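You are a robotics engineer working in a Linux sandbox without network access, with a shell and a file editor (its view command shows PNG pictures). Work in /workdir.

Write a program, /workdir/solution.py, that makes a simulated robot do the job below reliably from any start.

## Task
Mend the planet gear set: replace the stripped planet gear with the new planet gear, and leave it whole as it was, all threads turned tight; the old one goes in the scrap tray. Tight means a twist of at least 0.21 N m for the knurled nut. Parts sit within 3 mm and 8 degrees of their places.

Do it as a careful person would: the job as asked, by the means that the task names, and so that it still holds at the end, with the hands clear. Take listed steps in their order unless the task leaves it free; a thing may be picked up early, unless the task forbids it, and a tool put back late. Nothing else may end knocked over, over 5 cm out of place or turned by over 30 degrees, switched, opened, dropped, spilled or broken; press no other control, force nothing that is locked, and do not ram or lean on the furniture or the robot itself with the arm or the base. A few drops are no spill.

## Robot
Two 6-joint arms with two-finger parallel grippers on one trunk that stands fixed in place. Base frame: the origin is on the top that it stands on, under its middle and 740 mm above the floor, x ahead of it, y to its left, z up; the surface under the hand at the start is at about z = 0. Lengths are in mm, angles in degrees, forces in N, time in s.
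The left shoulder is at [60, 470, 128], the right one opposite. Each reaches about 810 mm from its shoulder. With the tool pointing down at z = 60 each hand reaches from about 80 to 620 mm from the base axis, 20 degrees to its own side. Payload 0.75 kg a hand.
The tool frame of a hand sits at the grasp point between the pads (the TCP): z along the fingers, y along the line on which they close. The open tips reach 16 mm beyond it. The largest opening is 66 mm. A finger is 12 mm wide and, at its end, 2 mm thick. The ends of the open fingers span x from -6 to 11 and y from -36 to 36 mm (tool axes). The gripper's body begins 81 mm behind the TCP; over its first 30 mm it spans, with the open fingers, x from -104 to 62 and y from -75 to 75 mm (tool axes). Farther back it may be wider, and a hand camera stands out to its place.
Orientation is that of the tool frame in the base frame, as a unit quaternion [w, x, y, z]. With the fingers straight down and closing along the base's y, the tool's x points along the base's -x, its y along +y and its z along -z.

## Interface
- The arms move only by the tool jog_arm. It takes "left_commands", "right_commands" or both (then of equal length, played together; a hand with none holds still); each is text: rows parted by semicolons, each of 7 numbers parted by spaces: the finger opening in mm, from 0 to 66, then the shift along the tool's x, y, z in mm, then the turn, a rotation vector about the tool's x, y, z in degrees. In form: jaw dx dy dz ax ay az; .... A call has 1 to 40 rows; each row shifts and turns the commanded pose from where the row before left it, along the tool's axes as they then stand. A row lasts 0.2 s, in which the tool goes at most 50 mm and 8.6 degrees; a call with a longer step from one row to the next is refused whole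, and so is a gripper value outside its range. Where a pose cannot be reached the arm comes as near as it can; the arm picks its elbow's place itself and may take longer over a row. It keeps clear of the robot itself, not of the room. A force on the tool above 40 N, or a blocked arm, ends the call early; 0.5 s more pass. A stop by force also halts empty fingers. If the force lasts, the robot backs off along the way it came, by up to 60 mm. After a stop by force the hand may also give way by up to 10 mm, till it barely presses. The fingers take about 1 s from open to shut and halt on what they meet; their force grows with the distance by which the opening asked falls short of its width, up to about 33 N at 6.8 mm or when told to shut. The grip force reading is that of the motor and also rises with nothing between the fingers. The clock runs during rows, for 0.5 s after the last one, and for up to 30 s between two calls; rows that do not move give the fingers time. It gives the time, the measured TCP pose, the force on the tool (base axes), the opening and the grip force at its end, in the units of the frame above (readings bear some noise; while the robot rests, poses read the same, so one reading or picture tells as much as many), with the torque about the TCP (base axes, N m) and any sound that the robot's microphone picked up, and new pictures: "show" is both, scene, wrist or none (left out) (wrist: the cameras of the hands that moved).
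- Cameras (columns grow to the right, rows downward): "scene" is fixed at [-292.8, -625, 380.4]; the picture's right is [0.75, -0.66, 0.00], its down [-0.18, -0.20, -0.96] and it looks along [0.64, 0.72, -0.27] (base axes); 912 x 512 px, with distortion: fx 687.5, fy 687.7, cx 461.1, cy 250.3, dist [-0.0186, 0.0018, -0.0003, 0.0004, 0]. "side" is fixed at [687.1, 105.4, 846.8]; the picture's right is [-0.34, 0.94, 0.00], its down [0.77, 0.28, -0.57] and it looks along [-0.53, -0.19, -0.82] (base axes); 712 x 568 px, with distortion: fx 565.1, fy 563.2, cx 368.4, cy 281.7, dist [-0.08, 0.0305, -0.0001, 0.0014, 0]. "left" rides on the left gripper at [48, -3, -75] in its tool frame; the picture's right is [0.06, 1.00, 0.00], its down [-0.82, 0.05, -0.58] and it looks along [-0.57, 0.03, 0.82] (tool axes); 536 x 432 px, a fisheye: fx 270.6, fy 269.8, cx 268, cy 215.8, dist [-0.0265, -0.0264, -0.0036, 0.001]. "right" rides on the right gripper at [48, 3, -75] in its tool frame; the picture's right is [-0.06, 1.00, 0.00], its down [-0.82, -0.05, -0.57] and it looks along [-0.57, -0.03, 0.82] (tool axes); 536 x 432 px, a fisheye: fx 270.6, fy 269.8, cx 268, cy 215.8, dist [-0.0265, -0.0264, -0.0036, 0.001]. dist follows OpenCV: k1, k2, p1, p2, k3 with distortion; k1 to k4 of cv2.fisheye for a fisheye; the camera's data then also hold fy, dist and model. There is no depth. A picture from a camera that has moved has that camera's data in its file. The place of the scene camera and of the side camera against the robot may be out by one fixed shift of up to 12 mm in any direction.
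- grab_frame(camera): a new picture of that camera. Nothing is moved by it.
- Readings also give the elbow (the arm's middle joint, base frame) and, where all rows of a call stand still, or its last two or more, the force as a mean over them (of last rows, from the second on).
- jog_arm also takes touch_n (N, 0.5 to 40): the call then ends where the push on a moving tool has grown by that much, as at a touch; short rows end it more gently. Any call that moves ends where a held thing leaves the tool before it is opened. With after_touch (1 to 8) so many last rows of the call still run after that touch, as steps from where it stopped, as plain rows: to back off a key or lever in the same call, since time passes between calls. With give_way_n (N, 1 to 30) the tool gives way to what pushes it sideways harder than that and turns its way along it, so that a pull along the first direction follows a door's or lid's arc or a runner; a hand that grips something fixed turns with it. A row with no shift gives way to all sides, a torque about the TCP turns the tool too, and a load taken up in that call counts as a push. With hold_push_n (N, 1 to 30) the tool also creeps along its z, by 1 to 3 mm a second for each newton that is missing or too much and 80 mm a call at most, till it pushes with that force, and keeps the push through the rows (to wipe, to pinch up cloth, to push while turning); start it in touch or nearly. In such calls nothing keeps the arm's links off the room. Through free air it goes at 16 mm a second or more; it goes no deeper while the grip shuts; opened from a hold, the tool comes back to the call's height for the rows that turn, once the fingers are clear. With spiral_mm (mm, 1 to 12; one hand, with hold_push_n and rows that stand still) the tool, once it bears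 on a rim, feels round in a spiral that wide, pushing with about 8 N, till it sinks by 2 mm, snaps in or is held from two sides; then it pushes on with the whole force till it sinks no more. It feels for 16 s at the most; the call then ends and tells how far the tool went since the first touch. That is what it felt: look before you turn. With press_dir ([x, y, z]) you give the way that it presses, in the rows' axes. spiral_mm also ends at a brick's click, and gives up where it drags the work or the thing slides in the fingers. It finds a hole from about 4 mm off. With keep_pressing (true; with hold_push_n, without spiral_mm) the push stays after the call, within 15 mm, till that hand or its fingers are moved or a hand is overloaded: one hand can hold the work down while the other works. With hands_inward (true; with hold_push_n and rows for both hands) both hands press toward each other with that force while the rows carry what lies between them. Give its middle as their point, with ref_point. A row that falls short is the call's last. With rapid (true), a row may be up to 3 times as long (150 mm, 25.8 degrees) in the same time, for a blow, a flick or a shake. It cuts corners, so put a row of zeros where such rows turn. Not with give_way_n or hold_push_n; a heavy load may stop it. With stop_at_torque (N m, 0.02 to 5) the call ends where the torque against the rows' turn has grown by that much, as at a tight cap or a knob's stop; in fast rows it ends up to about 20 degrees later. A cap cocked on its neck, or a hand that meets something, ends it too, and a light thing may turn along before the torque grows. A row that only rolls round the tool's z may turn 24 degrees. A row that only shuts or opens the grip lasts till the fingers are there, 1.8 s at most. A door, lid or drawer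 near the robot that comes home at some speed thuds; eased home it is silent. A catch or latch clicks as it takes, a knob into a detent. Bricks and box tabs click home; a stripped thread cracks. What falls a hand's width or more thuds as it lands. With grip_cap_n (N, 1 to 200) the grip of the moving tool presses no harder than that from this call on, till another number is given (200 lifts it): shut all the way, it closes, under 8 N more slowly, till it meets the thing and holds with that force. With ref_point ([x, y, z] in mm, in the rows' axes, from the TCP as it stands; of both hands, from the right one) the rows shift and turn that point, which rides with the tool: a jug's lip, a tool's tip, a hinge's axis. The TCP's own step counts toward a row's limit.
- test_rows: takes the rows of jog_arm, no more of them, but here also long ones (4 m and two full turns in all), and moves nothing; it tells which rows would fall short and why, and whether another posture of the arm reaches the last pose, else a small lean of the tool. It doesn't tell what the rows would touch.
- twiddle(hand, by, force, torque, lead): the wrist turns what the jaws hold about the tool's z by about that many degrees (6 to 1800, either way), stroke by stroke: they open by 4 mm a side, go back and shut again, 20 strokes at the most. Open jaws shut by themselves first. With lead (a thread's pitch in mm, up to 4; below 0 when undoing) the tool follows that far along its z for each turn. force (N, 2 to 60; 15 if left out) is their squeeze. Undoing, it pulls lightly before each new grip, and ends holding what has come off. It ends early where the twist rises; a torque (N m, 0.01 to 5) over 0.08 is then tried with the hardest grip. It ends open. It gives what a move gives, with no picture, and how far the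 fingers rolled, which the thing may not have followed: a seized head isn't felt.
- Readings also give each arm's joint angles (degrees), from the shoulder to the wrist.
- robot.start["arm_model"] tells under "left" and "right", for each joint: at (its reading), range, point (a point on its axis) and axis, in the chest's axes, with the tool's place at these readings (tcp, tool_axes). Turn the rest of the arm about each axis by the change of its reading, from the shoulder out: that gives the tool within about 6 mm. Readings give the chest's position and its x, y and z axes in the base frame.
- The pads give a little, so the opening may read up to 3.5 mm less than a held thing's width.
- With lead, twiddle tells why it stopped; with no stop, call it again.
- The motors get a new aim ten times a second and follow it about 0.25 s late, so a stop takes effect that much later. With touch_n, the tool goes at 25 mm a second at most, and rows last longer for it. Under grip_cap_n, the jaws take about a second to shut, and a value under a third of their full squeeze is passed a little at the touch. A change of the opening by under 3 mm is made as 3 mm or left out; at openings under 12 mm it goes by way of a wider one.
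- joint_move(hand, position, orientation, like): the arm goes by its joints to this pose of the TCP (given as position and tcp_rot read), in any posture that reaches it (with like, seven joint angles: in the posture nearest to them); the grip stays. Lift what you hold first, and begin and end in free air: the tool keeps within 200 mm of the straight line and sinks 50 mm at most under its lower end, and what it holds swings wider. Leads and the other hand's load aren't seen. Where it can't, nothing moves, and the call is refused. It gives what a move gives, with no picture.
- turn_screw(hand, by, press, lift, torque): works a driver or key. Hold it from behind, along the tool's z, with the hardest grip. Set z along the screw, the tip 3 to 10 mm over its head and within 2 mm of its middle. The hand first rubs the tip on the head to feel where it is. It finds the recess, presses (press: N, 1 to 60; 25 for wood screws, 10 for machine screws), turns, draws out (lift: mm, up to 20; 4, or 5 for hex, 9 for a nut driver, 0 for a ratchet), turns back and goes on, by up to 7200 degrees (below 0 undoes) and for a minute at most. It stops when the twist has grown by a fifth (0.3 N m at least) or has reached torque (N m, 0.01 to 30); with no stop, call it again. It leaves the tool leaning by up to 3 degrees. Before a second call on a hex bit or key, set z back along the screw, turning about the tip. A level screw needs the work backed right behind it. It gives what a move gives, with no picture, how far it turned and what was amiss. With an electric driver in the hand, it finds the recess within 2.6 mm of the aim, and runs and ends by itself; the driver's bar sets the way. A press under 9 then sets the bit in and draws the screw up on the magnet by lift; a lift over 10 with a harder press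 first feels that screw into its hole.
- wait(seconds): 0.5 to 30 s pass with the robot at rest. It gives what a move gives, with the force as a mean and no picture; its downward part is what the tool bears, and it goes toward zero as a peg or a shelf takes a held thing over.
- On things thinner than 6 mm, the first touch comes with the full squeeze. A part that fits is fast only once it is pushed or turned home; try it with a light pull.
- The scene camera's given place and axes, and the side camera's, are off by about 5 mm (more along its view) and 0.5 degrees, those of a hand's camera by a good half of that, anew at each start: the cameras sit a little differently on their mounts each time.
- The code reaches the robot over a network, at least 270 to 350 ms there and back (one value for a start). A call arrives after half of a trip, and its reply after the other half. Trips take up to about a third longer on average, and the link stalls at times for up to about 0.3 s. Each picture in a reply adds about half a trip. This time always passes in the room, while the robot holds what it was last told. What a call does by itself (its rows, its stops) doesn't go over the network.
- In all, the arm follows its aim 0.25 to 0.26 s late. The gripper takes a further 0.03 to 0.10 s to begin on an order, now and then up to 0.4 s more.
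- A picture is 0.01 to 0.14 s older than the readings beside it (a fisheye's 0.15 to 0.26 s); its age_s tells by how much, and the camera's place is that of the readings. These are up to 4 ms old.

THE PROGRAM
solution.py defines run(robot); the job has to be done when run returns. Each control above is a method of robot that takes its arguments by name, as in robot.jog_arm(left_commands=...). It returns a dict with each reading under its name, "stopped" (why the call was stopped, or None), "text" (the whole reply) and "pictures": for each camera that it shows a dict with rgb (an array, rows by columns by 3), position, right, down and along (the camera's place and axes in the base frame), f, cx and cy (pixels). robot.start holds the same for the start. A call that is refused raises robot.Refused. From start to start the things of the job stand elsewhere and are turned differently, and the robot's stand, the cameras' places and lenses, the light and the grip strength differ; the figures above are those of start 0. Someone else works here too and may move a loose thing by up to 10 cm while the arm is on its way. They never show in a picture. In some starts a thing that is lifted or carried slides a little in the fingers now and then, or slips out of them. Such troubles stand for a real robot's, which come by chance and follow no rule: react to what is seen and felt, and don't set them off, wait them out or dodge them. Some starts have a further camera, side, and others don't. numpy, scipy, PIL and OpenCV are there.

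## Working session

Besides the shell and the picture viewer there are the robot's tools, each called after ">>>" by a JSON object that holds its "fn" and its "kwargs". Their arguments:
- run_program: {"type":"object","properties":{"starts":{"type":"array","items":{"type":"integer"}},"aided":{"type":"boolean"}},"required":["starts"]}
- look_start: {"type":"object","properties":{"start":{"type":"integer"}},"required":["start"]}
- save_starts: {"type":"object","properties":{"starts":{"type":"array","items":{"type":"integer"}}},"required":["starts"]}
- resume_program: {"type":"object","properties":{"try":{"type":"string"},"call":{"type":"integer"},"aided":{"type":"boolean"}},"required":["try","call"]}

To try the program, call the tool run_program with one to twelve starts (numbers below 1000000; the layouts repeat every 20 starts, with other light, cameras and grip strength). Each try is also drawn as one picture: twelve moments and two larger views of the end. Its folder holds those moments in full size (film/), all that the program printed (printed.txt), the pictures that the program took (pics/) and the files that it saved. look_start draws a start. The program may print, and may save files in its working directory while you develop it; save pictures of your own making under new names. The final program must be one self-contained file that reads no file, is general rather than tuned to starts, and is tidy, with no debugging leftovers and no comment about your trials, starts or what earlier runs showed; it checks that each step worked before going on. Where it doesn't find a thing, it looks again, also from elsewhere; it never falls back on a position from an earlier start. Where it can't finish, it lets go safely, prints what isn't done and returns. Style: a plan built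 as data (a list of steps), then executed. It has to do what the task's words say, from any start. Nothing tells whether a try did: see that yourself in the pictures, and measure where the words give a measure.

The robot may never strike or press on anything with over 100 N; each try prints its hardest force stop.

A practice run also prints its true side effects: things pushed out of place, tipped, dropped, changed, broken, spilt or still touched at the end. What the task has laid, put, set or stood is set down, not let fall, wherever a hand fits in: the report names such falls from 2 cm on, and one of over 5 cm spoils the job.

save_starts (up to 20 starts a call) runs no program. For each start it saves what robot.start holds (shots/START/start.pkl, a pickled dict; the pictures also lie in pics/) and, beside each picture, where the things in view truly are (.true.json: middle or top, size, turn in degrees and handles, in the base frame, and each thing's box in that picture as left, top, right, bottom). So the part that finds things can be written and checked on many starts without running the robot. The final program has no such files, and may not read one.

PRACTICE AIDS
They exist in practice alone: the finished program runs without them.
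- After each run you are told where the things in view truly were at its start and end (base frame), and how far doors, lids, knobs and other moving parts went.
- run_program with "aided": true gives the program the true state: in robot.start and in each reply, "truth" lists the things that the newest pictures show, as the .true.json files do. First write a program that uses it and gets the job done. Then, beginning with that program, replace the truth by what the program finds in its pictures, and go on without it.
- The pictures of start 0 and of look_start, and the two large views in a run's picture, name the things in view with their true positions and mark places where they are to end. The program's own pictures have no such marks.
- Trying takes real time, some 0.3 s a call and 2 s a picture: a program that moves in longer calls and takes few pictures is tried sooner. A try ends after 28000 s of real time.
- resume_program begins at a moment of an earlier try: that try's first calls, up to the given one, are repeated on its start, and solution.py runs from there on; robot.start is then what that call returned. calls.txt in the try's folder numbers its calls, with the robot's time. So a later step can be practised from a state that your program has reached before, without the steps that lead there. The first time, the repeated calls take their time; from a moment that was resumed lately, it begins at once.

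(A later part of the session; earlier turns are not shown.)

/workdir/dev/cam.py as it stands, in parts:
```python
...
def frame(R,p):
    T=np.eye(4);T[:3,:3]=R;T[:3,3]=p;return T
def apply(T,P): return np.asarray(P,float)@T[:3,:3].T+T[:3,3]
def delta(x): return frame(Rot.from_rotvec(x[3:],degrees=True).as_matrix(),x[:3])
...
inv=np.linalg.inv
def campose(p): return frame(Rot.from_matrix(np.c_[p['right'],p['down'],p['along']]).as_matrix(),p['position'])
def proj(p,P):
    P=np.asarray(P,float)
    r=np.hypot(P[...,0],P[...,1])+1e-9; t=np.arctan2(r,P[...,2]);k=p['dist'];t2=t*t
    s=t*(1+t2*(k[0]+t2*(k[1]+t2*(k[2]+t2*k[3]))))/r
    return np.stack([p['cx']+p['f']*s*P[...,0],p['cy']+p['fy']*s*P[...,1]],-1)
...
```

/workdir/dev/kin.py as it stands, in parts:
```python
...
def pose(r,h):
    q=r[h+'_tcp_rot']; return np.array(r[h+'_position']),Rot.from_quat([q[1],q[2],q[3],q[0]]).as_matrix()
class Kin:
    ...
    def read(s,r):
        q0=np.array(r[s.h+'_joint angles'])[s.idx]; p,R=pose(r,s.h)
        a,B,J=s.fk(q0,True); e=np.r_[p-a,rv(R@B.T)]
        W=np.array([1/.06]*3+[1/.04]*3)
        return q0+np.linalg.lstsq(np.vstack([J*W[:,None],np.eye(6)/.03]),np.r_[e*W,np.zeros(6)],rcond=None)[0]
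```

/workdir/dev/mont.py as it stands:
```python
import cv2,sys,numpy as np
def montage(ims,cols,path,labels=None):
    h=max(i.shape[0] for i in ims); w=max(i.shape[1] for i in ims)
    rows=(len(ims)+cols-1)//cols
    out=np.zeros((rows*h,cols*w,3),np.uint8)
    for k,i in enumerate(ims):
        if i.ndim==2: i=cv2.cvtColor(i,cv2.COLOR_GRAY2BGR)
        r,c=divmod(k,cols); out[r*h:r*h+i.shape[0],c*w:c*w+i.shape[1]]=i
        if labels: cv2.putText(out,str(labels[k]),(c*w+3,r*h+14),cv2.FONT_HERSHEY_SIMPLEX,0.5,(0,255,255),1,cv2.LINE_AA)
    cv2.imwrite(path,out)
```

View /workdir/v/a.png

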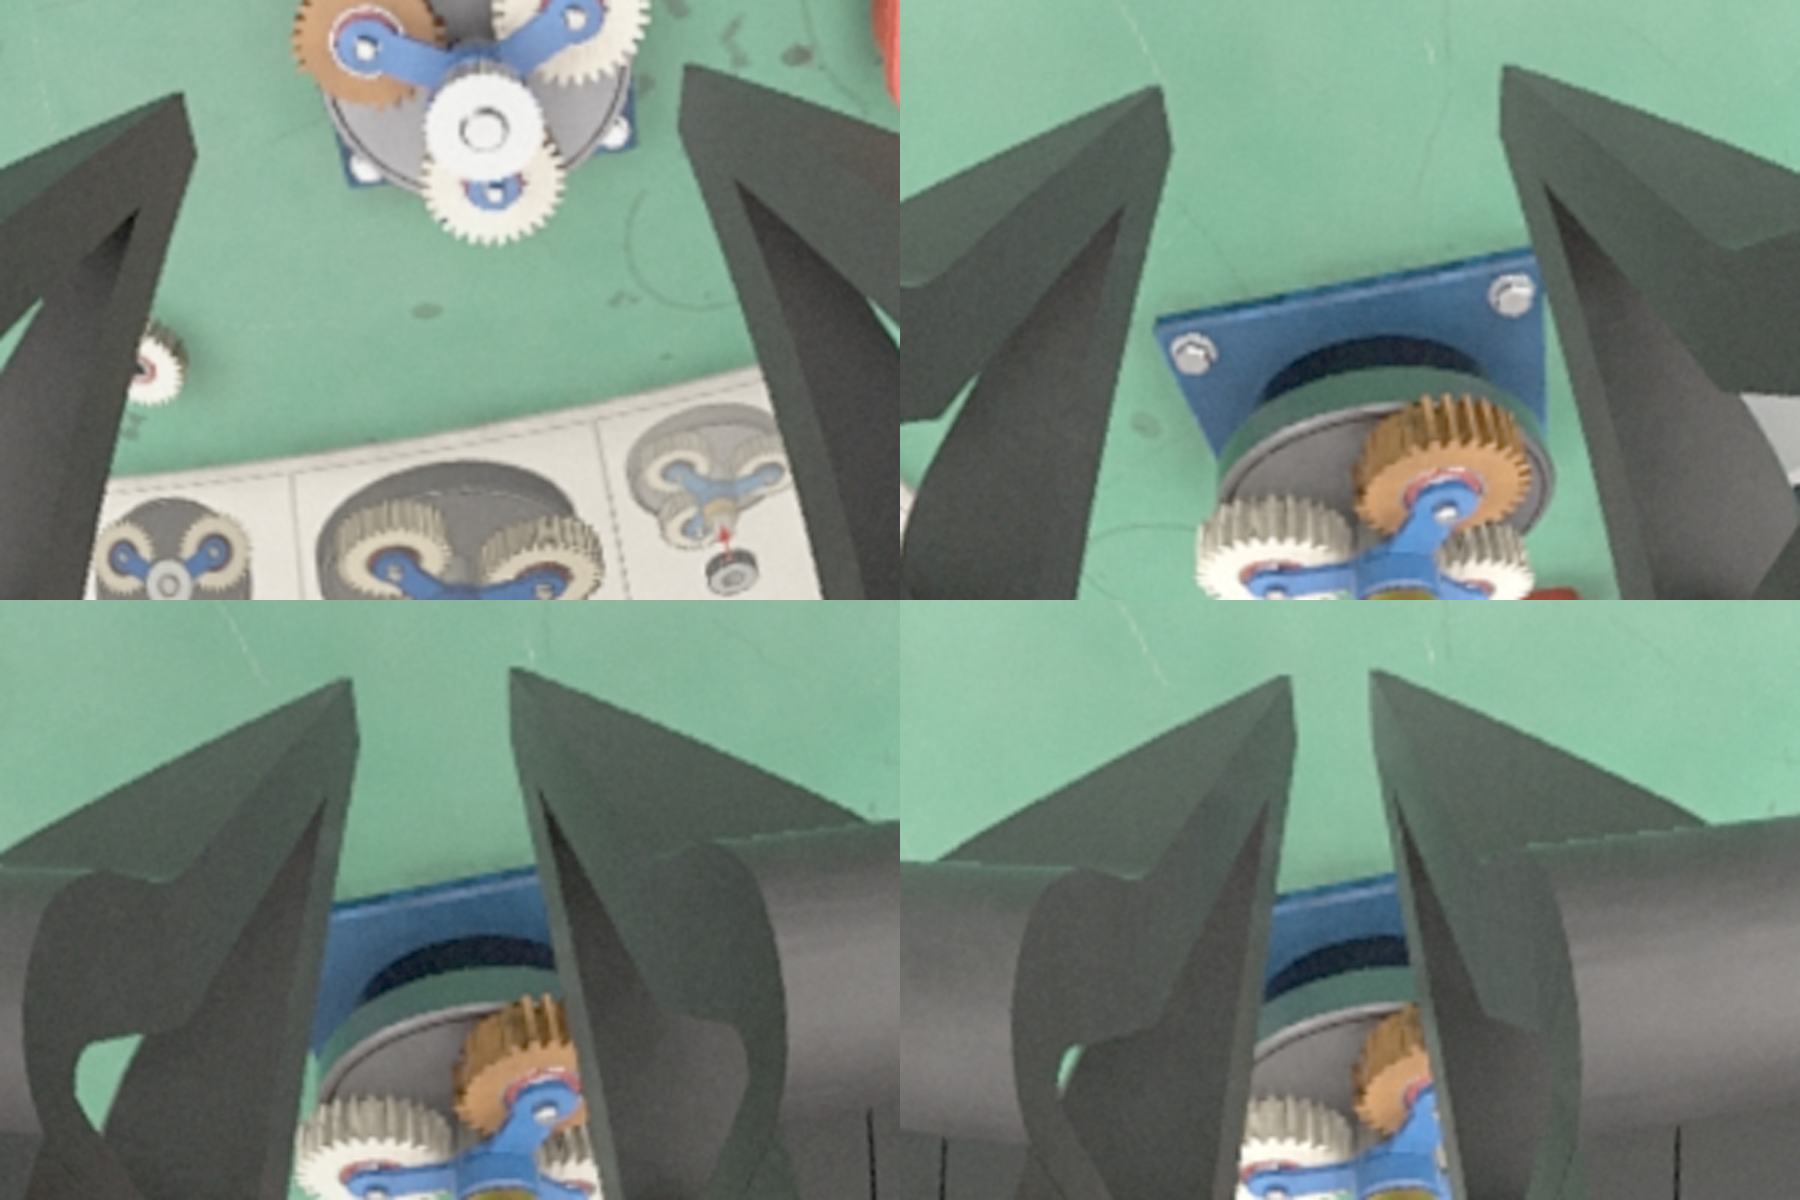

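```bash
cd /workdir; cat > dev/fing.py <<'E'
import sys; sys.path.insert(0,'dev')
from mont import *; from cam import *; from kin import pose
from scipy.optimize import least_squares
from scipy.ndimage import map_coordinates, gaussian_filter1d
import pickle
np.set_printoptions(suppress=True,linewidth=200,precision=2)
L=pickle.load(open('runs/002_start19/log.pkl','rb'))
V=[]
for s in range(20):
    d=pickle.load(open(f'shots/{s}/start.pkl','rb'))
    for h in ('left','right'):
        p,R=pose(d,h); M=inv(frame(R,p))@campose(d['pictures'][h])
        V.append((d['pictures'][h],d[h+'_opening'],M,len(V)))
print(np.mean([v[2] for v in V[1::2]],0).round(4).tolist())
for l in L:
    if l[0]=='go': op=l[3]['right_opening']
    else: V.append((l[1]['pictures']['right'],op,V[39][2],39))
V=V[:41]+V[-6:]
def edges(m,op):
    xa,xc,yt,xd,xe,ye,y0,yd=m;P=[];Q=[]
    for sg in (1,-1):
        A=np.array([xa,yt,16]);B=np.array([xa,y0,16]);C=np.array([xc,y0,16]);D=np.array([xd,yd,-30]);E=np.array([xe,ye,-30])
        for a,b,ts in ((E,A,np.linspace(.2,.93,14)),(B,C,np.linspace(.2,.8,6)),(C,D,np.linspace(.07,1.1,14))):
            for t in ts:
                p=a+(b-a)*t; q=p+sg*(b-a)*.01
                P.append((p+[0,op/2,0])*[1,sg,1]);Q.append((q+[0,op/2,0])*[1,sg,1])
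    return np.array(P),np.array(Q)
def meas(v,m,x,w):
    P,Q=edges(m,v[1]);T=inv(frame(np.eye(3),x[:3])@v[2]@delta(np.r_[0,0,0,x[3:]]))
    a=proj(v[0],apply(T,P));t=proj(v[0],apply(T,Q))-a;t/=np.linalg.norm(t,axis=1)[:,None];n=np.c_[-t[:,1],t[:,0]]
    s=np.arange(-w-2,w+2.01,.25);g=v[0]['rgb'][...,1].astype(float)
    pr=sum(map_coordinates(g,[(a[:,1]+k*t[:,1])[:,None]+n[:,1:]*s,(a[:,0]+k*t[:,0])[:,None]+n[:,:1]*s],order=1) for k in(-1,0,1))/3
    d=gaussian_filter1d(pr,3,axis=1,order=1)
    dl=gaussian_filter1d(np.log(pr+10),3,axis=1,order=1);k0=dl.argmax(1)
    d[np.abs(np.arange(len(s))-k0[:,None])>6]=0
    return a+n*s[d.argmax(1)][:,None],n
m=np.array([4.5,-4.5,1.5,-12,18,22,0,0.]);X=np.zeros((40,6))
for it,w in enumerate([15,15,10,5,3,2]):
    Z=[meas(v,m,X[v[3]],w) for v in V]
    def res(x):
        mm=x[:8];XX=x[8:].reshape(-1,6);r=[];C={}
        for v,(z,n) in zip(V,Z):
            if v[1] not in C:C[v[1]]=edges(mm,v[1])[0]
            xx=XX[v[3]];T=inv(frame(np.eye(3),xx[:3])@v[2]@delta(np.r_[0,0,0,xx[3:]]))
            e=((proj(v[0],apply(T,C[v[1]]))-z)*n).sum(1);sc=w/6
            r.append(np.sign(e)*np.sqrt(np.log1p((e/sc)**2)))
        return np.r_[np.concatenate(r),(XX/[2,2,2,.3,.3,.3]).ravel()]
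    o=least_squares(res,np.r_[m,X.ravel()],max_nfev=8);m=o.x[:8];X=o.x[8:].reshape(-1,6);print(m,np.median(abs(o.fun))*w/6)
print(X,X.mean(0),X.std(0))
ims=[]
for i in (1,7,42,44):
    v=V[i];im=cv2.resize(v[0]['rgb'][:,:,::-1],None,fx=1.7,fy=1.7)
    for z in Z[i][0]: cv2.circle(im,tuple(int(a) for a in (z+.5)*1.7),1,(0,0,255),-1)
    ims.append(im[200:620])
montage(ims,2,'v/a.png')
E
time python3 dev/fing.py
```

```text
[[-0.0603, -0.8168, -0.5737, 46.6318], [0.9982, -0.0493, -0.0347, 2.0867], [0.0001, -0.5748, 0.8183, -75.2133], [0.0, 0.0, 0.0, 1.0]]
[  8.65  -1.79  -0.59 -17.46  17.7   19.57  -0.18   3.89] 0.2926023004748446
[  8.48  -1.53   0.97 -17.84  17.57  21.08  -0.29   4.14] 0.2082730216516467
[  8.36  -1.61   1.2  -18.09  17.5   21.11  -0.23   4.28] 0.1723983081515227
[  8.12  -1.78   1.59 -18.3   17.32  21.38  -0.11   4.42] 0.12817953244526958
[  7.94  -1.87   2.03 -18.52  17.18  21.68  -0.05   4.55] 0.05566938578555721
[  7.89  -1.9    2.15 -18.58  17.16  21.7   -0.04   4.58] 0.0299919459857579
[[-1.72 -0.29  2.46 -0.04  0.39 -0.18]
 [ 1.93  3.44  4.84  0.02 -0.2  -0.31]
 [-0.87  0.54 -0.14 -0.14  0.39 -0.2 ]
 [-2.49  0.63  0.62  0.27 -0.01  0.18]
 [ 0.51 -0.14 -2.55 -0.4   0.09 -0.09]
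 [ 2.07  2.97 -1.17  0.11  0.12  0.07]
 [ 3.92  0.51 -4.4   0.23  0.23  0.01]
 [ 2.42 -1.46 -2.14 -0.1  -0.22 -0.16]
 [ 0.01  1.47  0.65 -0.02  0.33  0.15]
 [ 3.2  -0.8  -5.72 -0.12 -0.26  0.03]
 [-1.29 -0.09  3.34 -0.13  0.4  -0.1 ]
 [ 1.6   2.34 -3.52 -0.23 -0.2   0.14]
 [ 0.58 -2.69  1.84 -0.19  0.1   0.15]
 [-1.92  1.08  3.05  0.09 -0.26  0.17]
 [ 0.25  1.12 -4.58 -0.15  0.21  0.23]
 [ 0.74  3.32 -2.61  0.06 -0.13 -0.07]
 [-4.03  0.08  3.47 -0.37  0.12  0.1 ]
 [ 2.03  1.44 -3.86  0.05 -0.1  -0.21]
 [-2.68  1.16  0.94 -0.23  0.39  0.16]
 [-1.72  2.21 -3.37 -0.2  -0.17 -0.12]
 [-0.36 -0.96  1.21 -0.05  0.37 -0.04]
 [-4.63 -0.19  3.24  0.23 -0.19 -0.35]
 [-4.61  1.1   0.85 -0.46  0.22 -0.28]
 [-1.65  2.92  1.55 -0.    0.18  0.05]
 [ 0.41 -0.37 -1.73 -0.07  0.22 -0.17]
 [ 2.62  3.97 -3.44 -0.11  0.07 -0.26]
 [-2.55 -1.33 -2.37 -0.03  0.19  0.08]
 [-2.39 -1.17  0.73  0.13 -0.05  0.15]
 [-1.16 -3.37 -2.63  0.08  0.13 -0.07]
 [-1.19  2.57  3.11 -0.1   0.05  0.08]
 [-0.49 -0.42 -1.36  0.3   0.25  0.04]
 [ 0.67  1.17 -3.42 -0.12  0.1   0.1 ]
 [ 0.01 -0.93 -6.02  0.2   0.07  0.09]
 [ 0.74 -2.61  0.58 -0.03 -0.06 -0.34]
 [-0.34 -1.17 -0.16  0.06  0.32 -0.15]
 [ 1.93  1.91  0.39  0.3  -0.03 -0.17]
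 [ 3.66 -0.4  -2.15 -0.    0.31  0.05]
 [ 3.54  3.06 -3.5   0.01 -0.09  0.26]
 [ 0.07  2.06  1.47  0.07  0.35 -0.01]
 [ 3.17  2.45 -3.42  0.05 -0.11 -0.05]] [ 0.    0.63 -0.75 -0.03  0.09 -0.03] [2.22 1.78 2.78 0.18 0.2  0.16]
real	1m36.193s
user	1m45.416s
sys	0m0.283s
```

View /workdir/v/a.png

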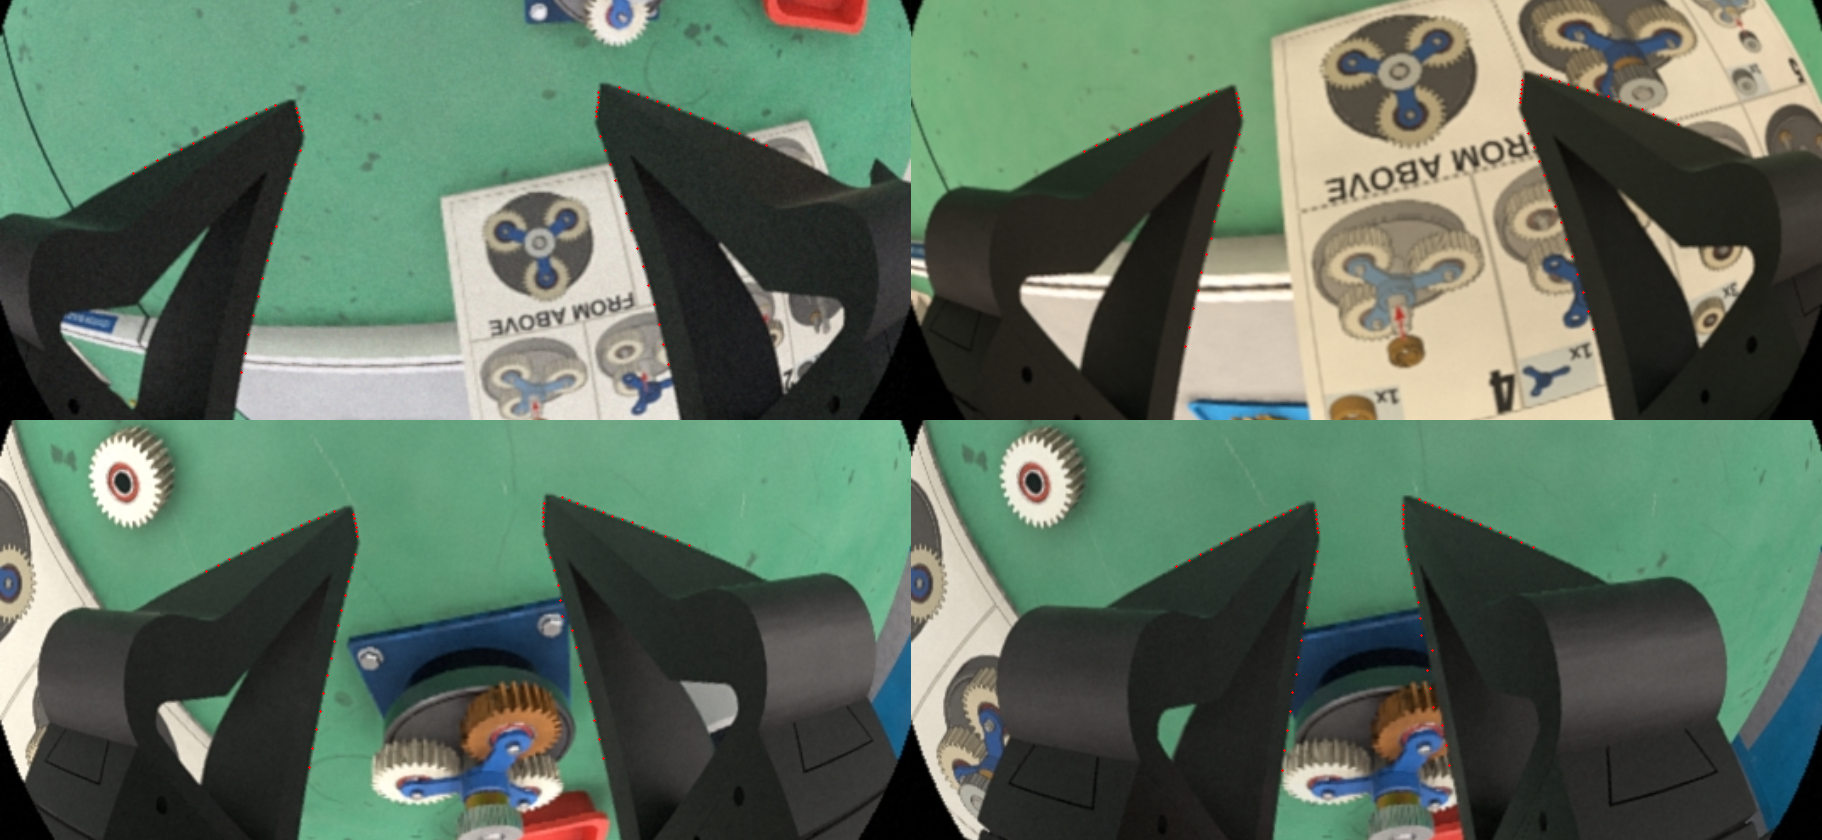

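```bash
cd /workdir; mkdir -p src; cat > src/a_geom.py <<'E'
import itertools
from collections import namedtuple

import cv2
import numpy as np
from numpy.linalg import inv, norm
from scipy.ndimage import gaussian_filter1d
from scipy.spatial.transform import Rotation

# ---------------------------------------------------------------- geometry


def frame(rotation=np.eye(3), position=(0, 0, 0)):
    pose = np.eye(4)
    pose[:3, :3], pose[:3, 3] = rotation, position
    return pose


def shift(x=0.0, y=0.0, z=0.0):
    return frame(position=(x, y, z))


def turn(vector):
    return Rotation.from_rotvec(np.array(vector, float), degrees=True).as_matrix()


def turn_of(rotation):
    return Rotation.from_matrix(rotation[:3, :3]).as_rotvec(degrees=True)


def yawed(angle):
    return frame(turn((0, 0, angle)))


def yaw_of(pose):
    return np.degrees(np.arctan2(-pose[0, 1], pose[1, 1]))


def tilt_of(pose):
    return np.degrees(np.arccos(min(1.0, abs(pose[2, 2]))))


def wrap(angle, period=360.0):
    return (angle + period / 2) % period - period / 2


def carry(pose, points):
    return np.asarray(points, float) @ pose[:3, :3].T + pose[:3, 3]


def nudged(pose, step):
    """The pose shifted by step[:3] and turned about its own origin by step[3:]."""
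    return frame(turn(step[3:]) @ pose[:3, :3], pose[:3, 3] + step[:3])


def gap(goal, pose):
    """The step that nudges pose onto goal."""
    return np.r_[goal[:3, 3] - pose[:3, 3], turn_of(goal[:3, :3] @ pose[:3, :3].T)]


def unit(vectors):
    return vectors / (norm(vectors, axis=-1, keepdims=True) + 1e-9)


E
cat > src/b_model.py <<'E'
# ---------------------------------------------------------------- the parts

# Rough colours: only the direction of the change from one surface to the next is used.
PAINT = {
    "bench": (100, 155, 120), "plate": (40, 62, 92), "steel": (205, 205, 205), "shank": (70, 75, 70),
    "carrier": (105, 102, 102), "black": (20, 20, 22), "flank": (30, 48, 40),
    "cream": (240, 232, 212), "cream teeth": (110, 105, 88), "brown": (175, 120, 78),
    "brown teeth": (50, 32, 14), "seal": (130, 60, 60), "blue": (65, 115, 188), "navy": (30, 55, 100),
    "brass": (200, 160, 70), "dull brass": (80, 68, 22), "nut": (180, 180, 178), "knurl": (75, 95, 82),
}

# An upright cylinder (size: its radius) or block (size: half its length and width, and its turn).
Solid = namedtuple("Solid", "x y size foot top face wall toothed", defaults=(None, False))
PIN_CIRCLE = 34.0
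PINS = [PIN_CIRCLE * np.array([np.cos(a), np.sin(a)]) for a in np.radians([0, 120, 240])]
TOOTH_PITCH = 4.6
D = dict(plate=55., platez=8., bolt=46., washer=6.3, washerz=9.5, ped=38., carz0=32., car=50., carz=44., g1=48.2, g0=46.8,
  gear=20.4, seal=9.3, race=10.8, inner=5.8, bore=4.2, eye=8.5, armw=6., armz=4., hub=12., hubz=12., collar=10.5, collarz=10., nut=14.7, nutz=11.,
  pinz=67.5, pinr=2.4, stud=6., studz=94., eyeb=3.2, hubb=6.5, colb=6.5, nutb=6.5)


def mark(x, y, radius, height, paint, layer=1):
    """A round patch on a top face; higher layers cover lower ones."""
    return Solid(x, y, radius, height, height + 0.01 * layer, paint)


def carrier_solids():
    solids = [Solid(0, 0, (D['plate'], D['plate'], 0), 0, D['platez'], "plate", "plate"),
              Solid(0, 0, D['ped'], D['platez'], D['carz0'], "black", "black"),
              Solid(0, 0, D['car'], D['carz0'], D['carz'], "carrier", "flank"),
              mark(0, 0, D['g1'], D['carz'], "black"), mark(0, 0, D['g0'], D['carz'], "carrier", 2),
              Solid(0, 0, 9, D['carz'], 61, "steel", "shank"), Solid(0, 0, D['stud'], 61, D['studz'], "steel", "shank")]
    for x, y in itertools.product((-D['bolt'], D['bolt']), repeat=2):
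        solids += [Solid(x, y, D['washer'], D['platez'], D['washerz'], "steel", "plate"), Solid(x, y, 4.6, D['washerz'], 13, None)]
    for x, y in PINS:
        solids += [Solid(x, y, 4, D['carz'], 60, None), Solid(x, y, D['pinr'], 60, D['pinz'], None)]
    return solids


def gear_solids(paint):
    return [Solid(0, 0, D['gear'], 0, 14, paint, paint + " teeth", True), mark(0, 0, D['race'], 14, "cream"),
            mark(0, 0, D['seal'], 14, "seal", 2), mark(0, 0, D['inner'], 14, "steel", 3), mark(0, 0, D['bore'], 14, "black", 4)]


def retainer_solids():
    solids = [Solid(0, 0, D['hub'], 0, D['hubz'], "blue", "navy"), mark(0, 0, D['hubb'], D['hubz'], "navy")]
    for (x, y), angle in zip(PINS, (0, 120, 240)):
        solids += [Solid(x / 2, y / 2, (PIN_CIRCLE / 2, D['armw'], angle), 0, D['armz'], "blue", "navy"),
                   Solid(x, y, D['eye'], 0, D['armz'], "blue", "navy"), mark(x, y, D['eyeb'], D['armz'], None)]
    return solids


def collar_solids():
    return [Solid(0, 0, D['collar'], 0, D['collarz'], "brass", "dull brass"), mark(0, 0, D['colb'], D['collarz'], "dull brass")]


def nut_solids():
    return [Solid(0, 0, D['nut'], 0, D['nutz'], "nut", "knurl"), mark(0, 0, D['nutb'], D['nutz'], None)]


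class Shape:
    """Solids that move as one, with points along their rims. A paint of None hides but is not looked for."""

    def __init__(self, solids):
        self.solids = solids
        self.height = max(s.top for s in solids)
        self.paints = np.array([[PAINT.get(p, (np.nan,) * 3) for p in (s.wall, s.face)] for s in solids])
        rims = [(np.c_[xy, np.full(len(xy), z)], np.c_[out, np.zeros(len(xy))], np.full(len(xy), index),
                 np.full(len(xy), upper), np.full(len(xy), solid.toothed))
                for index, solid in enumerate(solids) if solid.face
                for xy, out in [self.outline(solid)]
                for z, upper in ((solid.top, 1), (solid.foot, 0)) if upper or (solid.wall and not solid.toothed)]
        self.points, self.outward, self.owner, self.upper, self.toothed = map(np.concatenate, zip(*rims))
        self.radius = norm(self.points[:, :2], axis=1).max()

    @staticmethod
    def outline(solid):
        middle = np.array([solid.x, solid.y])
        if np.isscalar(solid.size):
            angles = np.linspace(0, 2 * np.pi, 12 * int(1.5 + solid.size / 5.3), endpoint=False)
            out = np.c_[np.cos(angles), np.sin(angles)]
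            return middle + solid.size * out, out
        half, axes = solid.size[:2], turn((0, 0, solid.size[2]))[:2, :2].T
        sides = [(middle + sign * half[k] * axes[k] + along * half[1 - k] * axes[1 - k], sign * axes[k])
                 for k in (0, 1) for sign in (-1, 1) for along in np.linspace(-0.92, 0.92, int(half[1 - k] / 1.83))]
        return tuple(map(np.array, zip(*sides)))

    def hit(self, eye, rays):
        """For each ray: how far off it meets this shape, which solid, and whether on its top."""
        def slab(low, high, start, way):
            a, b = (low - start) / (way + 1e-12), (high - start) / (way + 1e-12)
            return np.minimum(a, b), np.maximum(a, b)

        flat = rays[:, :2]
        square = (flat ** 2).sum(1) + 1e-12
        ranges, tops = [], []
        for solid in self.solids:
            start = eye[:2] - (solid.x, solid.y)
            if np.isscalar(solid.size):
                middle = -(flat @ start) / square
                chord = middle ** 2 - (start @ start - solid.size ** 2) / square
                half = np.sign(chord) * np.sqrt(abs(chord))
                enter, leave = middle - half, middle + half
            else:
                axes = turn((0, 0, solid.size[2]))[:2, :2].T
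                (a, b), (c, d) = (slab(-h, h, start @ axis, flat @ axis) for h, axis in zip(solid.size, axes))
                enter, leave = np.maximum(a, c), np.minimum(b, d)
            above, below = slab(solid.foot, solid.top, eye[2], rays[:, 2])
            first = np.maximum(enter, above)
            ranges.append(np.where((first < np.minimum(leave, below)) & (first > 0), first, np.inf))
            tops.append(above > enter)
        which, each = np.argmin(ranges, 0), np.arange(len(rays))
        return np.array(ranges)[which, each], which, np.array(tops)[which, each].astype(int)


def make_shapes():
    return {"carrier": Shape(carrier_solids()), "gear": Shape(gear_solids("cream")), "old gear": Shape(gear_solids("brown")),
          "retainer": Shape(retainer_solids()), "collar": Shape(collar_solids()), "nut": Shape(nut_solids())}
SHAPES = make_shapes()

# A finger's outline as the hand's camera sees it (tool axes, y from the pad outward).
FINGER = np.array([(17.2, 21.7, -30), (7.9, 2.15, 16), (7.9, 0, 16), (-1.9, 0, 16), (-18.6, 4.6, -30)])
FINGER_ROOT = np.array([(-32, 8, -66), (0, 60, -66), (28, 60, -40), (22, 22, -36)])


E
cat > src/c_vision.py <<'E'
# ---------------------------------------------------------------- seeing

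Edges = namedtuple("Edges", "points tangents contrast toothed")
Fit = namedtuple("Fit", "pose support count spread")


class View:
    """One picture and its lens."""

    def __init__(self, picture):
        self.rgb = picture["rgb"].astype(np.float32)
        self.focal = np.array([picture["f"], picture.get("fy", picture["f"])])
        self.centre = np.array([picture["cx"], picture["cy"]])
        self.dist = np.array(picture.get("dist", np.zeros(5)), float)
        self.fisheye = picture.get("model") == "fisheye"
        axes = np.c_[picture["right"], picture["down"], picture["along"]]
        self.pose = frame(Rotation.from_matrix(axes).as_matrix(), picture["position"])
        self.open = np.zeros(self.rgb.shape[:2], np.uint8)
        self.open[3:-3, 3:-3] = 1
        if self.fisheye:
            rows, columns = np.indices(self.open.shape)
            self.open[np.hypot(columns - self.centre[0], rows - self.centre[1]) > 0.97 * self.centre[0]] = 0

    def bend(self, angle):
        """Distance from the picture's middle, in focal lengths, of a ray at this angle to the axis."""
        if self.fisheye:
            return angle * np.polyval(np.r_[self.dist[3::-1], 1], angle ** 2)
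        slope = np.tan(np.minimum(angle, 0.9))
        return slope * np.polyval(np.r_[self.dist[[4, 1, 0]], 1], slope ** 2)

    def pixels(self, points, camera=None):
        seen = carry(inv(self.pose if camera is None else camera), points)
        off = norm(seen[..., :2], axis=-1, keepdims=True) + 1e-9
        return self.centre + self.focal * seen[..., :2] / off * self.bend(np.arctan2(off, seen[..., 2:]))

    def rays(self, pixels):
        flat = (pixels - self.centre) / self.focal
        angles = np.linspace(0, 1.45 if self.fisheye else 0.9, 800)
        angle = np.interp(norm(flat, axis=-1, keepdims=True), self.bend(angles), angles)
        return np.concatenate([unit(flat) * np.sin(angle), np.cos(angle)], -1) @ self.pose[:3, :3].T

    def ground(self, pixels, height):
        """Where these pixels lie on a level plane."""
        rays, eye = self.rays(np.asarray(pixels, float)), self.pose[:3, 3]
        return eye + rays * (height - eye[2]) / np.minimum(rays[..., 2:], -1e-3)

    def sample(self, pixels, image=None):
        image = self.rgb if image is None else image
        grid = pixels.astype(np.float32).reshape(len(pixels), -1, 2)
        return cv2.remap(image, grid, None, cv2.INTER_LINEAR).reshape(pixels.shape[:-1] + image.shape[2:])

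    def shows(self, pixels):
        return self.sample(pixels, self.open) > 0

    def hide_fingers(self, tool, opening):
        for side in (1, -1):
            outline = (np.r_[FINGER, FINGER_ROOT, FINGER[:1]] + (0, opening / 2, 0)) * (1, side, 1)
            dense = np.concatenate([np.linspace(a, b, 6) for a, b in zip(outline, outline[1:])])
            polygon = [self.pixels(carry(tool, dense)).round().astype(np.int32)]
            cv2.fillPoly(self.open, polygon, 0)
            cv2.polylines(self.open, polygon, True, 0, 7)

    def trace(self, pixels, scene):
        """What each pixel shows of a list of (shape, pose): the entry, its solid, top or not, the colour."""
        rays, count = self.rays(pixels), len(pixels)
        nearest, paint = np.full(count, np.inf), np.tile(np.array(PAINT["bench"], float), (count, 1))
        entry, solid, upper = np.full((3, count), -1)
        for index, (shape, pose) in enumerate(scene):
            reach, which, top = shape.hit(carry(inv(pose), self.pose[:3, 3]), rays @ pose[:3, :3])
            won = reach < nearest
            nearest[won], entry[won], solid[won], upper[won] = reach[won], index, which[won], top[won]
            paint[won] = shape.paints[which[won], top[won]]
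        return entry, solid, upper, paint

    def across(self, points, tangents):
        """Pixels of points on an edge, the edge's normals there, and pixels per mm along it."""
        pixels = self.pixels(points)
        along = (self.pixels(points + 0.1 * tangents) - pixels) / 0.1
        return pixels, unit(along[:, ::-1] * (-1, 1)), norm(along, axis=1)

    def edges(self, wanted, others=()):
        """The rims of the wanted (shape, pose) entries that should show, and the change of colour at each."""
        scene, found = list(wanted) + list(others), []
        for index, (shape, pose) in enumerate(wanted):
            tangents = np.cross((0, 0, 1), shape.outward) @ pose[:3, :3].T
            found.append((carry(pose, shape.points), tangents, np.full(len(tangents), index),
                          shape.owner, shape.upper, shape.toothed))
        points, tangents, entry, owner, upper, toothed = map(np.concatenate, zip(*found))
        pixels, normals, _ = self.across(points, tangents)
        traced = self.trace(np.concatenate([pixels + k * normals for k in (-0.2, -1.0, 1.0)]), scene)
        own, inside, outside = zip(*(np.split(t, 3) for t in traced))
        contrast = np.nan_to_num(outside[3] - inside[3])
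        keep = (own[0] == entry) & (own[1] == owner) & (own[2] == upper) & (norm(contrast, axis=1) > 50)
        keep &= (inside[2] == upper) | (upper == 0)
        keep &= self.shows(pixels) & self.shows(pixels + np.where(toothed, 5, 0)[:, None] * normals)
        self.kept = np.flatnonzero(keep)
        return Edges(points[keep], tangents[keep], unit(contrast[keep]), toothed[keep])

    def scan(self, edges, motion, reach):
        """Looks across each edge, up to reach pixels; gives the three best places and their strengths."""
        pixels, normals, scale = self.across(carry(motion, edges.points), edges.tangents @ motion[:3, :3].T)
        depth = norm(self.pixels(carry(motion, edges.points + np.cross(edges.tangents, (0, 0, 1)))) - pixels, axis=1)
        step = np.where(edges.toothed, np.maximum(0.5, 0.75 * depth), 0.5)
        width = np.where(edges.toothed, TOOTH_PITCH * scale, 3.0)
        ticks = np.arange(-int(2 * reach) - 5, int(2 * reach) + 6)
        sideways = normals[:, ::-1] * (1, -1) * width[:, None]
        grid = (pixels[:, None, None] + (normals * step[:, None])[:, None, None] * ticks[:, None, None]
                + sideways[:, None, None] * np.linspace(-0.4, 0.4, 5)[:, None])
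        profile = (self.sample(grid).mean(2) * edges.contrast[:, None]).sum(2)
        slope = gaussian_filter1d(profile, 1.4, axis=1, order=1)
        before, here, after = slope[:, 3:-5], slope[:, 4:-4], slope[:, 5:-3]
        offset = (ticks[4:-4] + 0.5 * (before - after) / np.minimum(before - 2 * here + after, -1e-6)) * step[:, None]
        peaks = np.where((here >= before) & (here > after) & (here > 1.2) & (abs(offset) < reach + 1), here, 0)
        best = np.argsort(-peaks, axis=1)[:, :3]
        strength, offset = np.take_along_axis(peaks, best, 1), np.take_along_axis(offset, best, 1)
        places = (pixels * normals).sum(1)[:, None] + np.where(strength > 0, offset, 1e3)
        return normals, places, strength / (strength[:, :1] + 1.5)

    def search(self, edges, pose, span, yaws=(0,), heights=(0,)):
        """The level shift (up to span mm), turn and lift of a pose under which its edges match best."""
        blurred = cv2.GaussianBlur(self.rgb, (0, 0), 1.5)
        slopes = [cv2.Sobel(blurred, cv2.CV_32F, *order, scale=1 / 8) for order in ((1, 0), (0, 1))]
        size = np.sqrt((slopes[0] ** 2 + slopes[1] ** 2).sum(2, keepdims=True)) + 5
        slopes = [s / size * self.open[..., None] for s in slopes]
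        some = slice(None, None, 1 + len(edges.points) // 250)
        pitch = 2.2 * norm(pose[:3, 3] - self.pose[:3, 3]) / self.focal[0]
        ticks = pitch * np.arange(-int(span / pitch), int(span / pitch) + 1)
        shifts = np.array(list(itertools.product(ticks, ticks, heights)))
        best = (-np.inf, pose)
        for yaw in yaws:
            motion = nudged(pose, np.r_[0, 0, 0, 0, 0, yaw]) @ inv(pose)
            points = carry(motion, edges.points[some])
            normals = self.across(points, edges.tangents[some] @ motion[:3, :3].T)[1]
            pixels = self.pixels(points + shifts[:, None])
            match = sum((self.sample(pixels, s) * edges.contrast[some]).sum(2) * normals[:, k]
                        for k, s in enumerate(slopes))
            score = (match * abs(match)).mean(1)
            if score.max() > best[0]:
                best = (score.max(), nudged(pose, np.r_[shifts[score.argmax()], 0, 0, yaw]))
        return best[1]

    def align(self, edges_at, start, expected, doubt, reaches=(7, 4, 2.5, 2)):
        """Moves a pose till its edges lie on the picture's; doubt (mm, degrees) ties it to the expected one."""
        pose, prior = start, np.diag(1 / np.array(doubt, float) ** 2)
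        for reach in reaches:
            edges = edges_at(pose)
            if len(edges.points) < 12:
                return Fit(expected, 0.0, 0, np.array(doubt, float))
            normals, places, strength = self.scan(edges, np.eye(4), reach)
            own = carry(inv(pose), edges.points)
            noise = np.where(edges.toothed, 1.6, 1.0)

            def along(candidate):
                return (self.pixels(carry(candidate, own)) * normals).sum(1)

            slopes = np.array([along(nudged(pose, 0.05 * e)) - along(pose) for e in np.eye(6)]).T / 0.05
            for width in np.geomspace(0.7 * reach, max(0.6, 0.25 * reach), 6):
                misses = places - along(pose)[:, None]
                weights = strength / (1 + (misses / (width * noise[:, None])) ** 2) ** 2
                miss, weight = (np.take_along_axis(a, weights.argmax(1)[:, None], 1)[:, 0] for a in (misses, weights))
                weighted = slopes.T * weight / (0.8 * noise) ** 2
                grip = weighted @ slopes + prior
                pose = nudged(pose, np.linalg.solve(grip, weighted @ miss + prior @ gap(expected, pose)))
        good = abs(miss) < noise
        self.debug = (self.pixels(carry(pose, own)), normals, miss, good)
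        return Fit(pose, good.mean(), good.sum(), np.sqrt(np.diag(inv(grip))))


def finger_edges(tool, opening):
    points, tangents = [], []
    for side, (first, last, count) in itertools.product((1, -1), ((0, 1, 16), (2, 3, 8), (3, 4, 16))):
        a, b = (FINGER[[first, last]] + (0, opening / 2, 0)) * (1, side, 1)
        points += [a + (b - a) * k for k in np.linspace(0.15, 0.88, count)]
        tangents += [side * unit(b - a)] * count
    contrast = unit(np.subtract(PAINT["bench"], PAINT["black"]))
    return Edges(carry(tool, points), np.array(tangents) @ tool[:3, :3].T,
                 np.tile(contrast, (len(points), 1)), np.zeros(len(points), bool))


E
cat > dev/lib.py <<'E'
import sys,pickle,glob,time
sys.path.insert(0,'/workdir/dev')
for f in ('a_geom','b_model','c_vision'): exec(compile(open(f'/workdir/src/{f}.py').read(),f'/workdir/src/{f}.py','exec'))
from mont import montage
np.set_printoptions(suppress=True,linewidth=200,precision=2)
def rpose(r,h='right'):
    q=r[h+'_tcp_rot']; return frame(Rotation.from_quat([q[1],q[2],q[3],q[0]]).as_matrix(),r[h+'_position'])
def draw(v,dbg=None,size=640,box=None):
    dbg=dbg or [v.debug]
    allp=np.concatenate([d[0] for d in dbg]); 
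    if box is None:
        c=(allp.min(0)+allp.max(0))/2; w=(allp.max(0)-allp.min(0)).max()+20
    else: c=np.array(box[:2]);w=box[2]
    s=size/w; o=c-w/2
    im=cv2.warpAffine(v.rgb[:,:,::-1].astype(np.uint8),np.array([[s,0,-s*o[0]],[0,s,-s*o[1]]]),(size,size),flags=cv2.INTER_CUBIC)
    for px,n,m,g in dbg:
        for p,nn,mm,gg in zip(px,n,m,g):
            a=(p-o)*s
            cv2.circle(im,tuple(int(x*16) for x in a),20,(0,255,255) if gg else (255,0,255),-1,cv2.LINE_AA,4)
    return im
E
cat > /tmp/t.py <<'E'
import sys; sys.path.insert(0,'dev')
from lib import *
L=pickle.load(open('runs/002_start19/log.pkl','rb'))
V=[]
for l in L:
    if l[0]=='go': r=l[3]
    else: V.append((View(l[1]['pictures']['right']),r))
v,r=V[0];T=rpose(r)
f=v.align(lambda t:finger_edges(t,r['right_opening']),T,T,[3,3,3,.3,.3,.3],(18,12,6,3,2));print(f.support,f.spread)
M=inv(f.pose)@v.pose;print(M)
F=shift(150,-80,0)
def asm(F):
    S=SHAPES
    return [(S['carrier'],F),(S['gear'],F@shift(*PINS[0],46)),(S['gear'],F@shift(*PINS[1],46)),(S['old gear'],F@shift(*PINS[2],46)),(S['retainer'],F@shift(0,0,61)),(S['collar'],F@shift(0,0,73)),(S['nut'],F@shift(0,0,83))]
ims=[];out=[]
for v,r in V[:15]:
    t0=time.time()
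    T=rpose(r);v.pose=T@M;v.hide_fingers(T,r['right_opening'])
    C=F@shift(0,0,45);ed=lambda c:v.edges(asm(c@shift(0,0,-45)))
    C1=v.search(ed(C),C,25,(-10,-5,0,5,10),(-8,0,8));t1=time.time()
    f=v.align(ed,C1,C,[15,15,15,6,6,6],(8,6,4,2.5,2))
    Tt=C@inv(f.pose)@T
    print(T[:3,3],round(yaw_of(T)),gap(Tt,T),round(f.support,2),f.count,f.spread,round(t1-t0,2),round(time.time()-t1,2))
    ims.append(draw(v,size=600));v.pose=Tt@M;out.append(v.pose)
pickle.dump(out,open('/tmp/poses.pkl','wb'))
montage([ims[i] for i in (0,2,5,6,10,12)],3,'v/a.png')
E
python3 /tmp/t.py
```

```text
1.0 [0.08 0.08 0.19 0.19 0.2  0.14]
[[ -0.06  -0.82  -0.57  50.02]
 [  1.    -0.05  -0.03   4.63]
 [  0.    -0.57   0.82 -78.77]
 [  0.     0.     0.     1.  ]]
[119.9 -83.  197.8] 0 [-12.32  -2.71   3.13   1.43   3.59  -5.62] 0.65 533 [0.15 0.08 0.36 0.15 0.14 0.12] 0.32 0.11
[120.1 -78.8 153.2] 0 [-11.13  -2.48   3.05   1.32   3.33  -6.24] 0.61 466 [0.12 0.08 0.25 0.14 0.12 0.13] 0.44 0.1
[149.6 -78.5 138.5] 0 [-9.52 -2.03  4.22  1.56  3.67 -6.67] 0.55 415 [0.1  0.06 0.22 0.12 0.12 0.1 ] 0.7 0.1
[147.9 -80.2 128.4] 0 [-9.66 -2.21  4.43  1.72  3.52 -6.7 ] 0.56 418 [0.1  0.06 0.2  0.12 0.11 0.1 ] 0.78 0.1
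[148.  -80.5 128.4] 45 [-9.97 -2.55  5.08  1.36  3.48 -6.99] 0.56 425 [0.09 0.06 0.2  0.13 0.12 0.1 ] 0.57 0.1
[149.3 -80.9 128.6] 90 [-8.13 -3.52  1.79  2.3   4.41 -6.83] 0.59 445 [0.06 0.07 0.21 0.1  0.11 0.09] 0.74 0.09
[149.7 -80.4 128.6] 135 [-6.85 -3.8   3.08  2.43  4.95 -7.07] 0.55 393 [0.07 0.07 0.2  0.1  0.14 0.1 ] 0.7 0.1
[149.6 -80.6 128.6] -45 [-8.98 -0.98  4.53  1.23  3.69 -6.45] 0.6 431 [0.08 0.07 0.2  0.13 0.12 0.1 ] 0.71 0.09
[149.6 -80.5 128.6] -90 [-6.74 -0.51  4.79  0.79  4.81 -6.93] 0.56 390 [0.06 0.08 0.2  0.13 0.13 0.1 ] 0.69 0.09
[ 80.5 -78.2 125.5] 0 [-10.83  -3.02   1.24   0.7    3.22  -6.8 ] 0.67 479 [0.15 0.08 0.21 0.14 0.12 0.15] 0.55 0.09
[ 62.9 -78.   72.3] 0 [-7.24 -2.97  1.28  0.39  3.86 -7.95] 0.58 397 [0.17 0.08 0.15 0.14 0.14 0.2 ] 0.58 0.08
[  61.6 -168.9   64.3] 45 [-9.15 -4.84  1.6   0.88  3.74 -7.94] 0.57 480 [0.15 0.14 0.15 0.12 0.12 0.12] 0.39 0.08
[ 149.6 -182.    66.1] 90 [-7.03 -1.85  2.43  1.1   3.98 -7.62] 0.5 406 [0.07 0.16 0.14 0.14 0.11 0.17] 0.43 0.08
[ 149.  -227.1   96.8] 90 [-8.45  0.14 -3.19  3.33  4.14 -7.2 ] 0.61 508 [0.09 0.27 0.21 0.2  0.13 0.21] 0.3 0.08
[ 148.8 -227.9   96.3] 90 [-7.71  0.91 -2.97  3.26  4.06 -6.94] 0.6 484 [0.09 0.28 0.22 0.2  0.13 0.21] 0.3 0.08
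```

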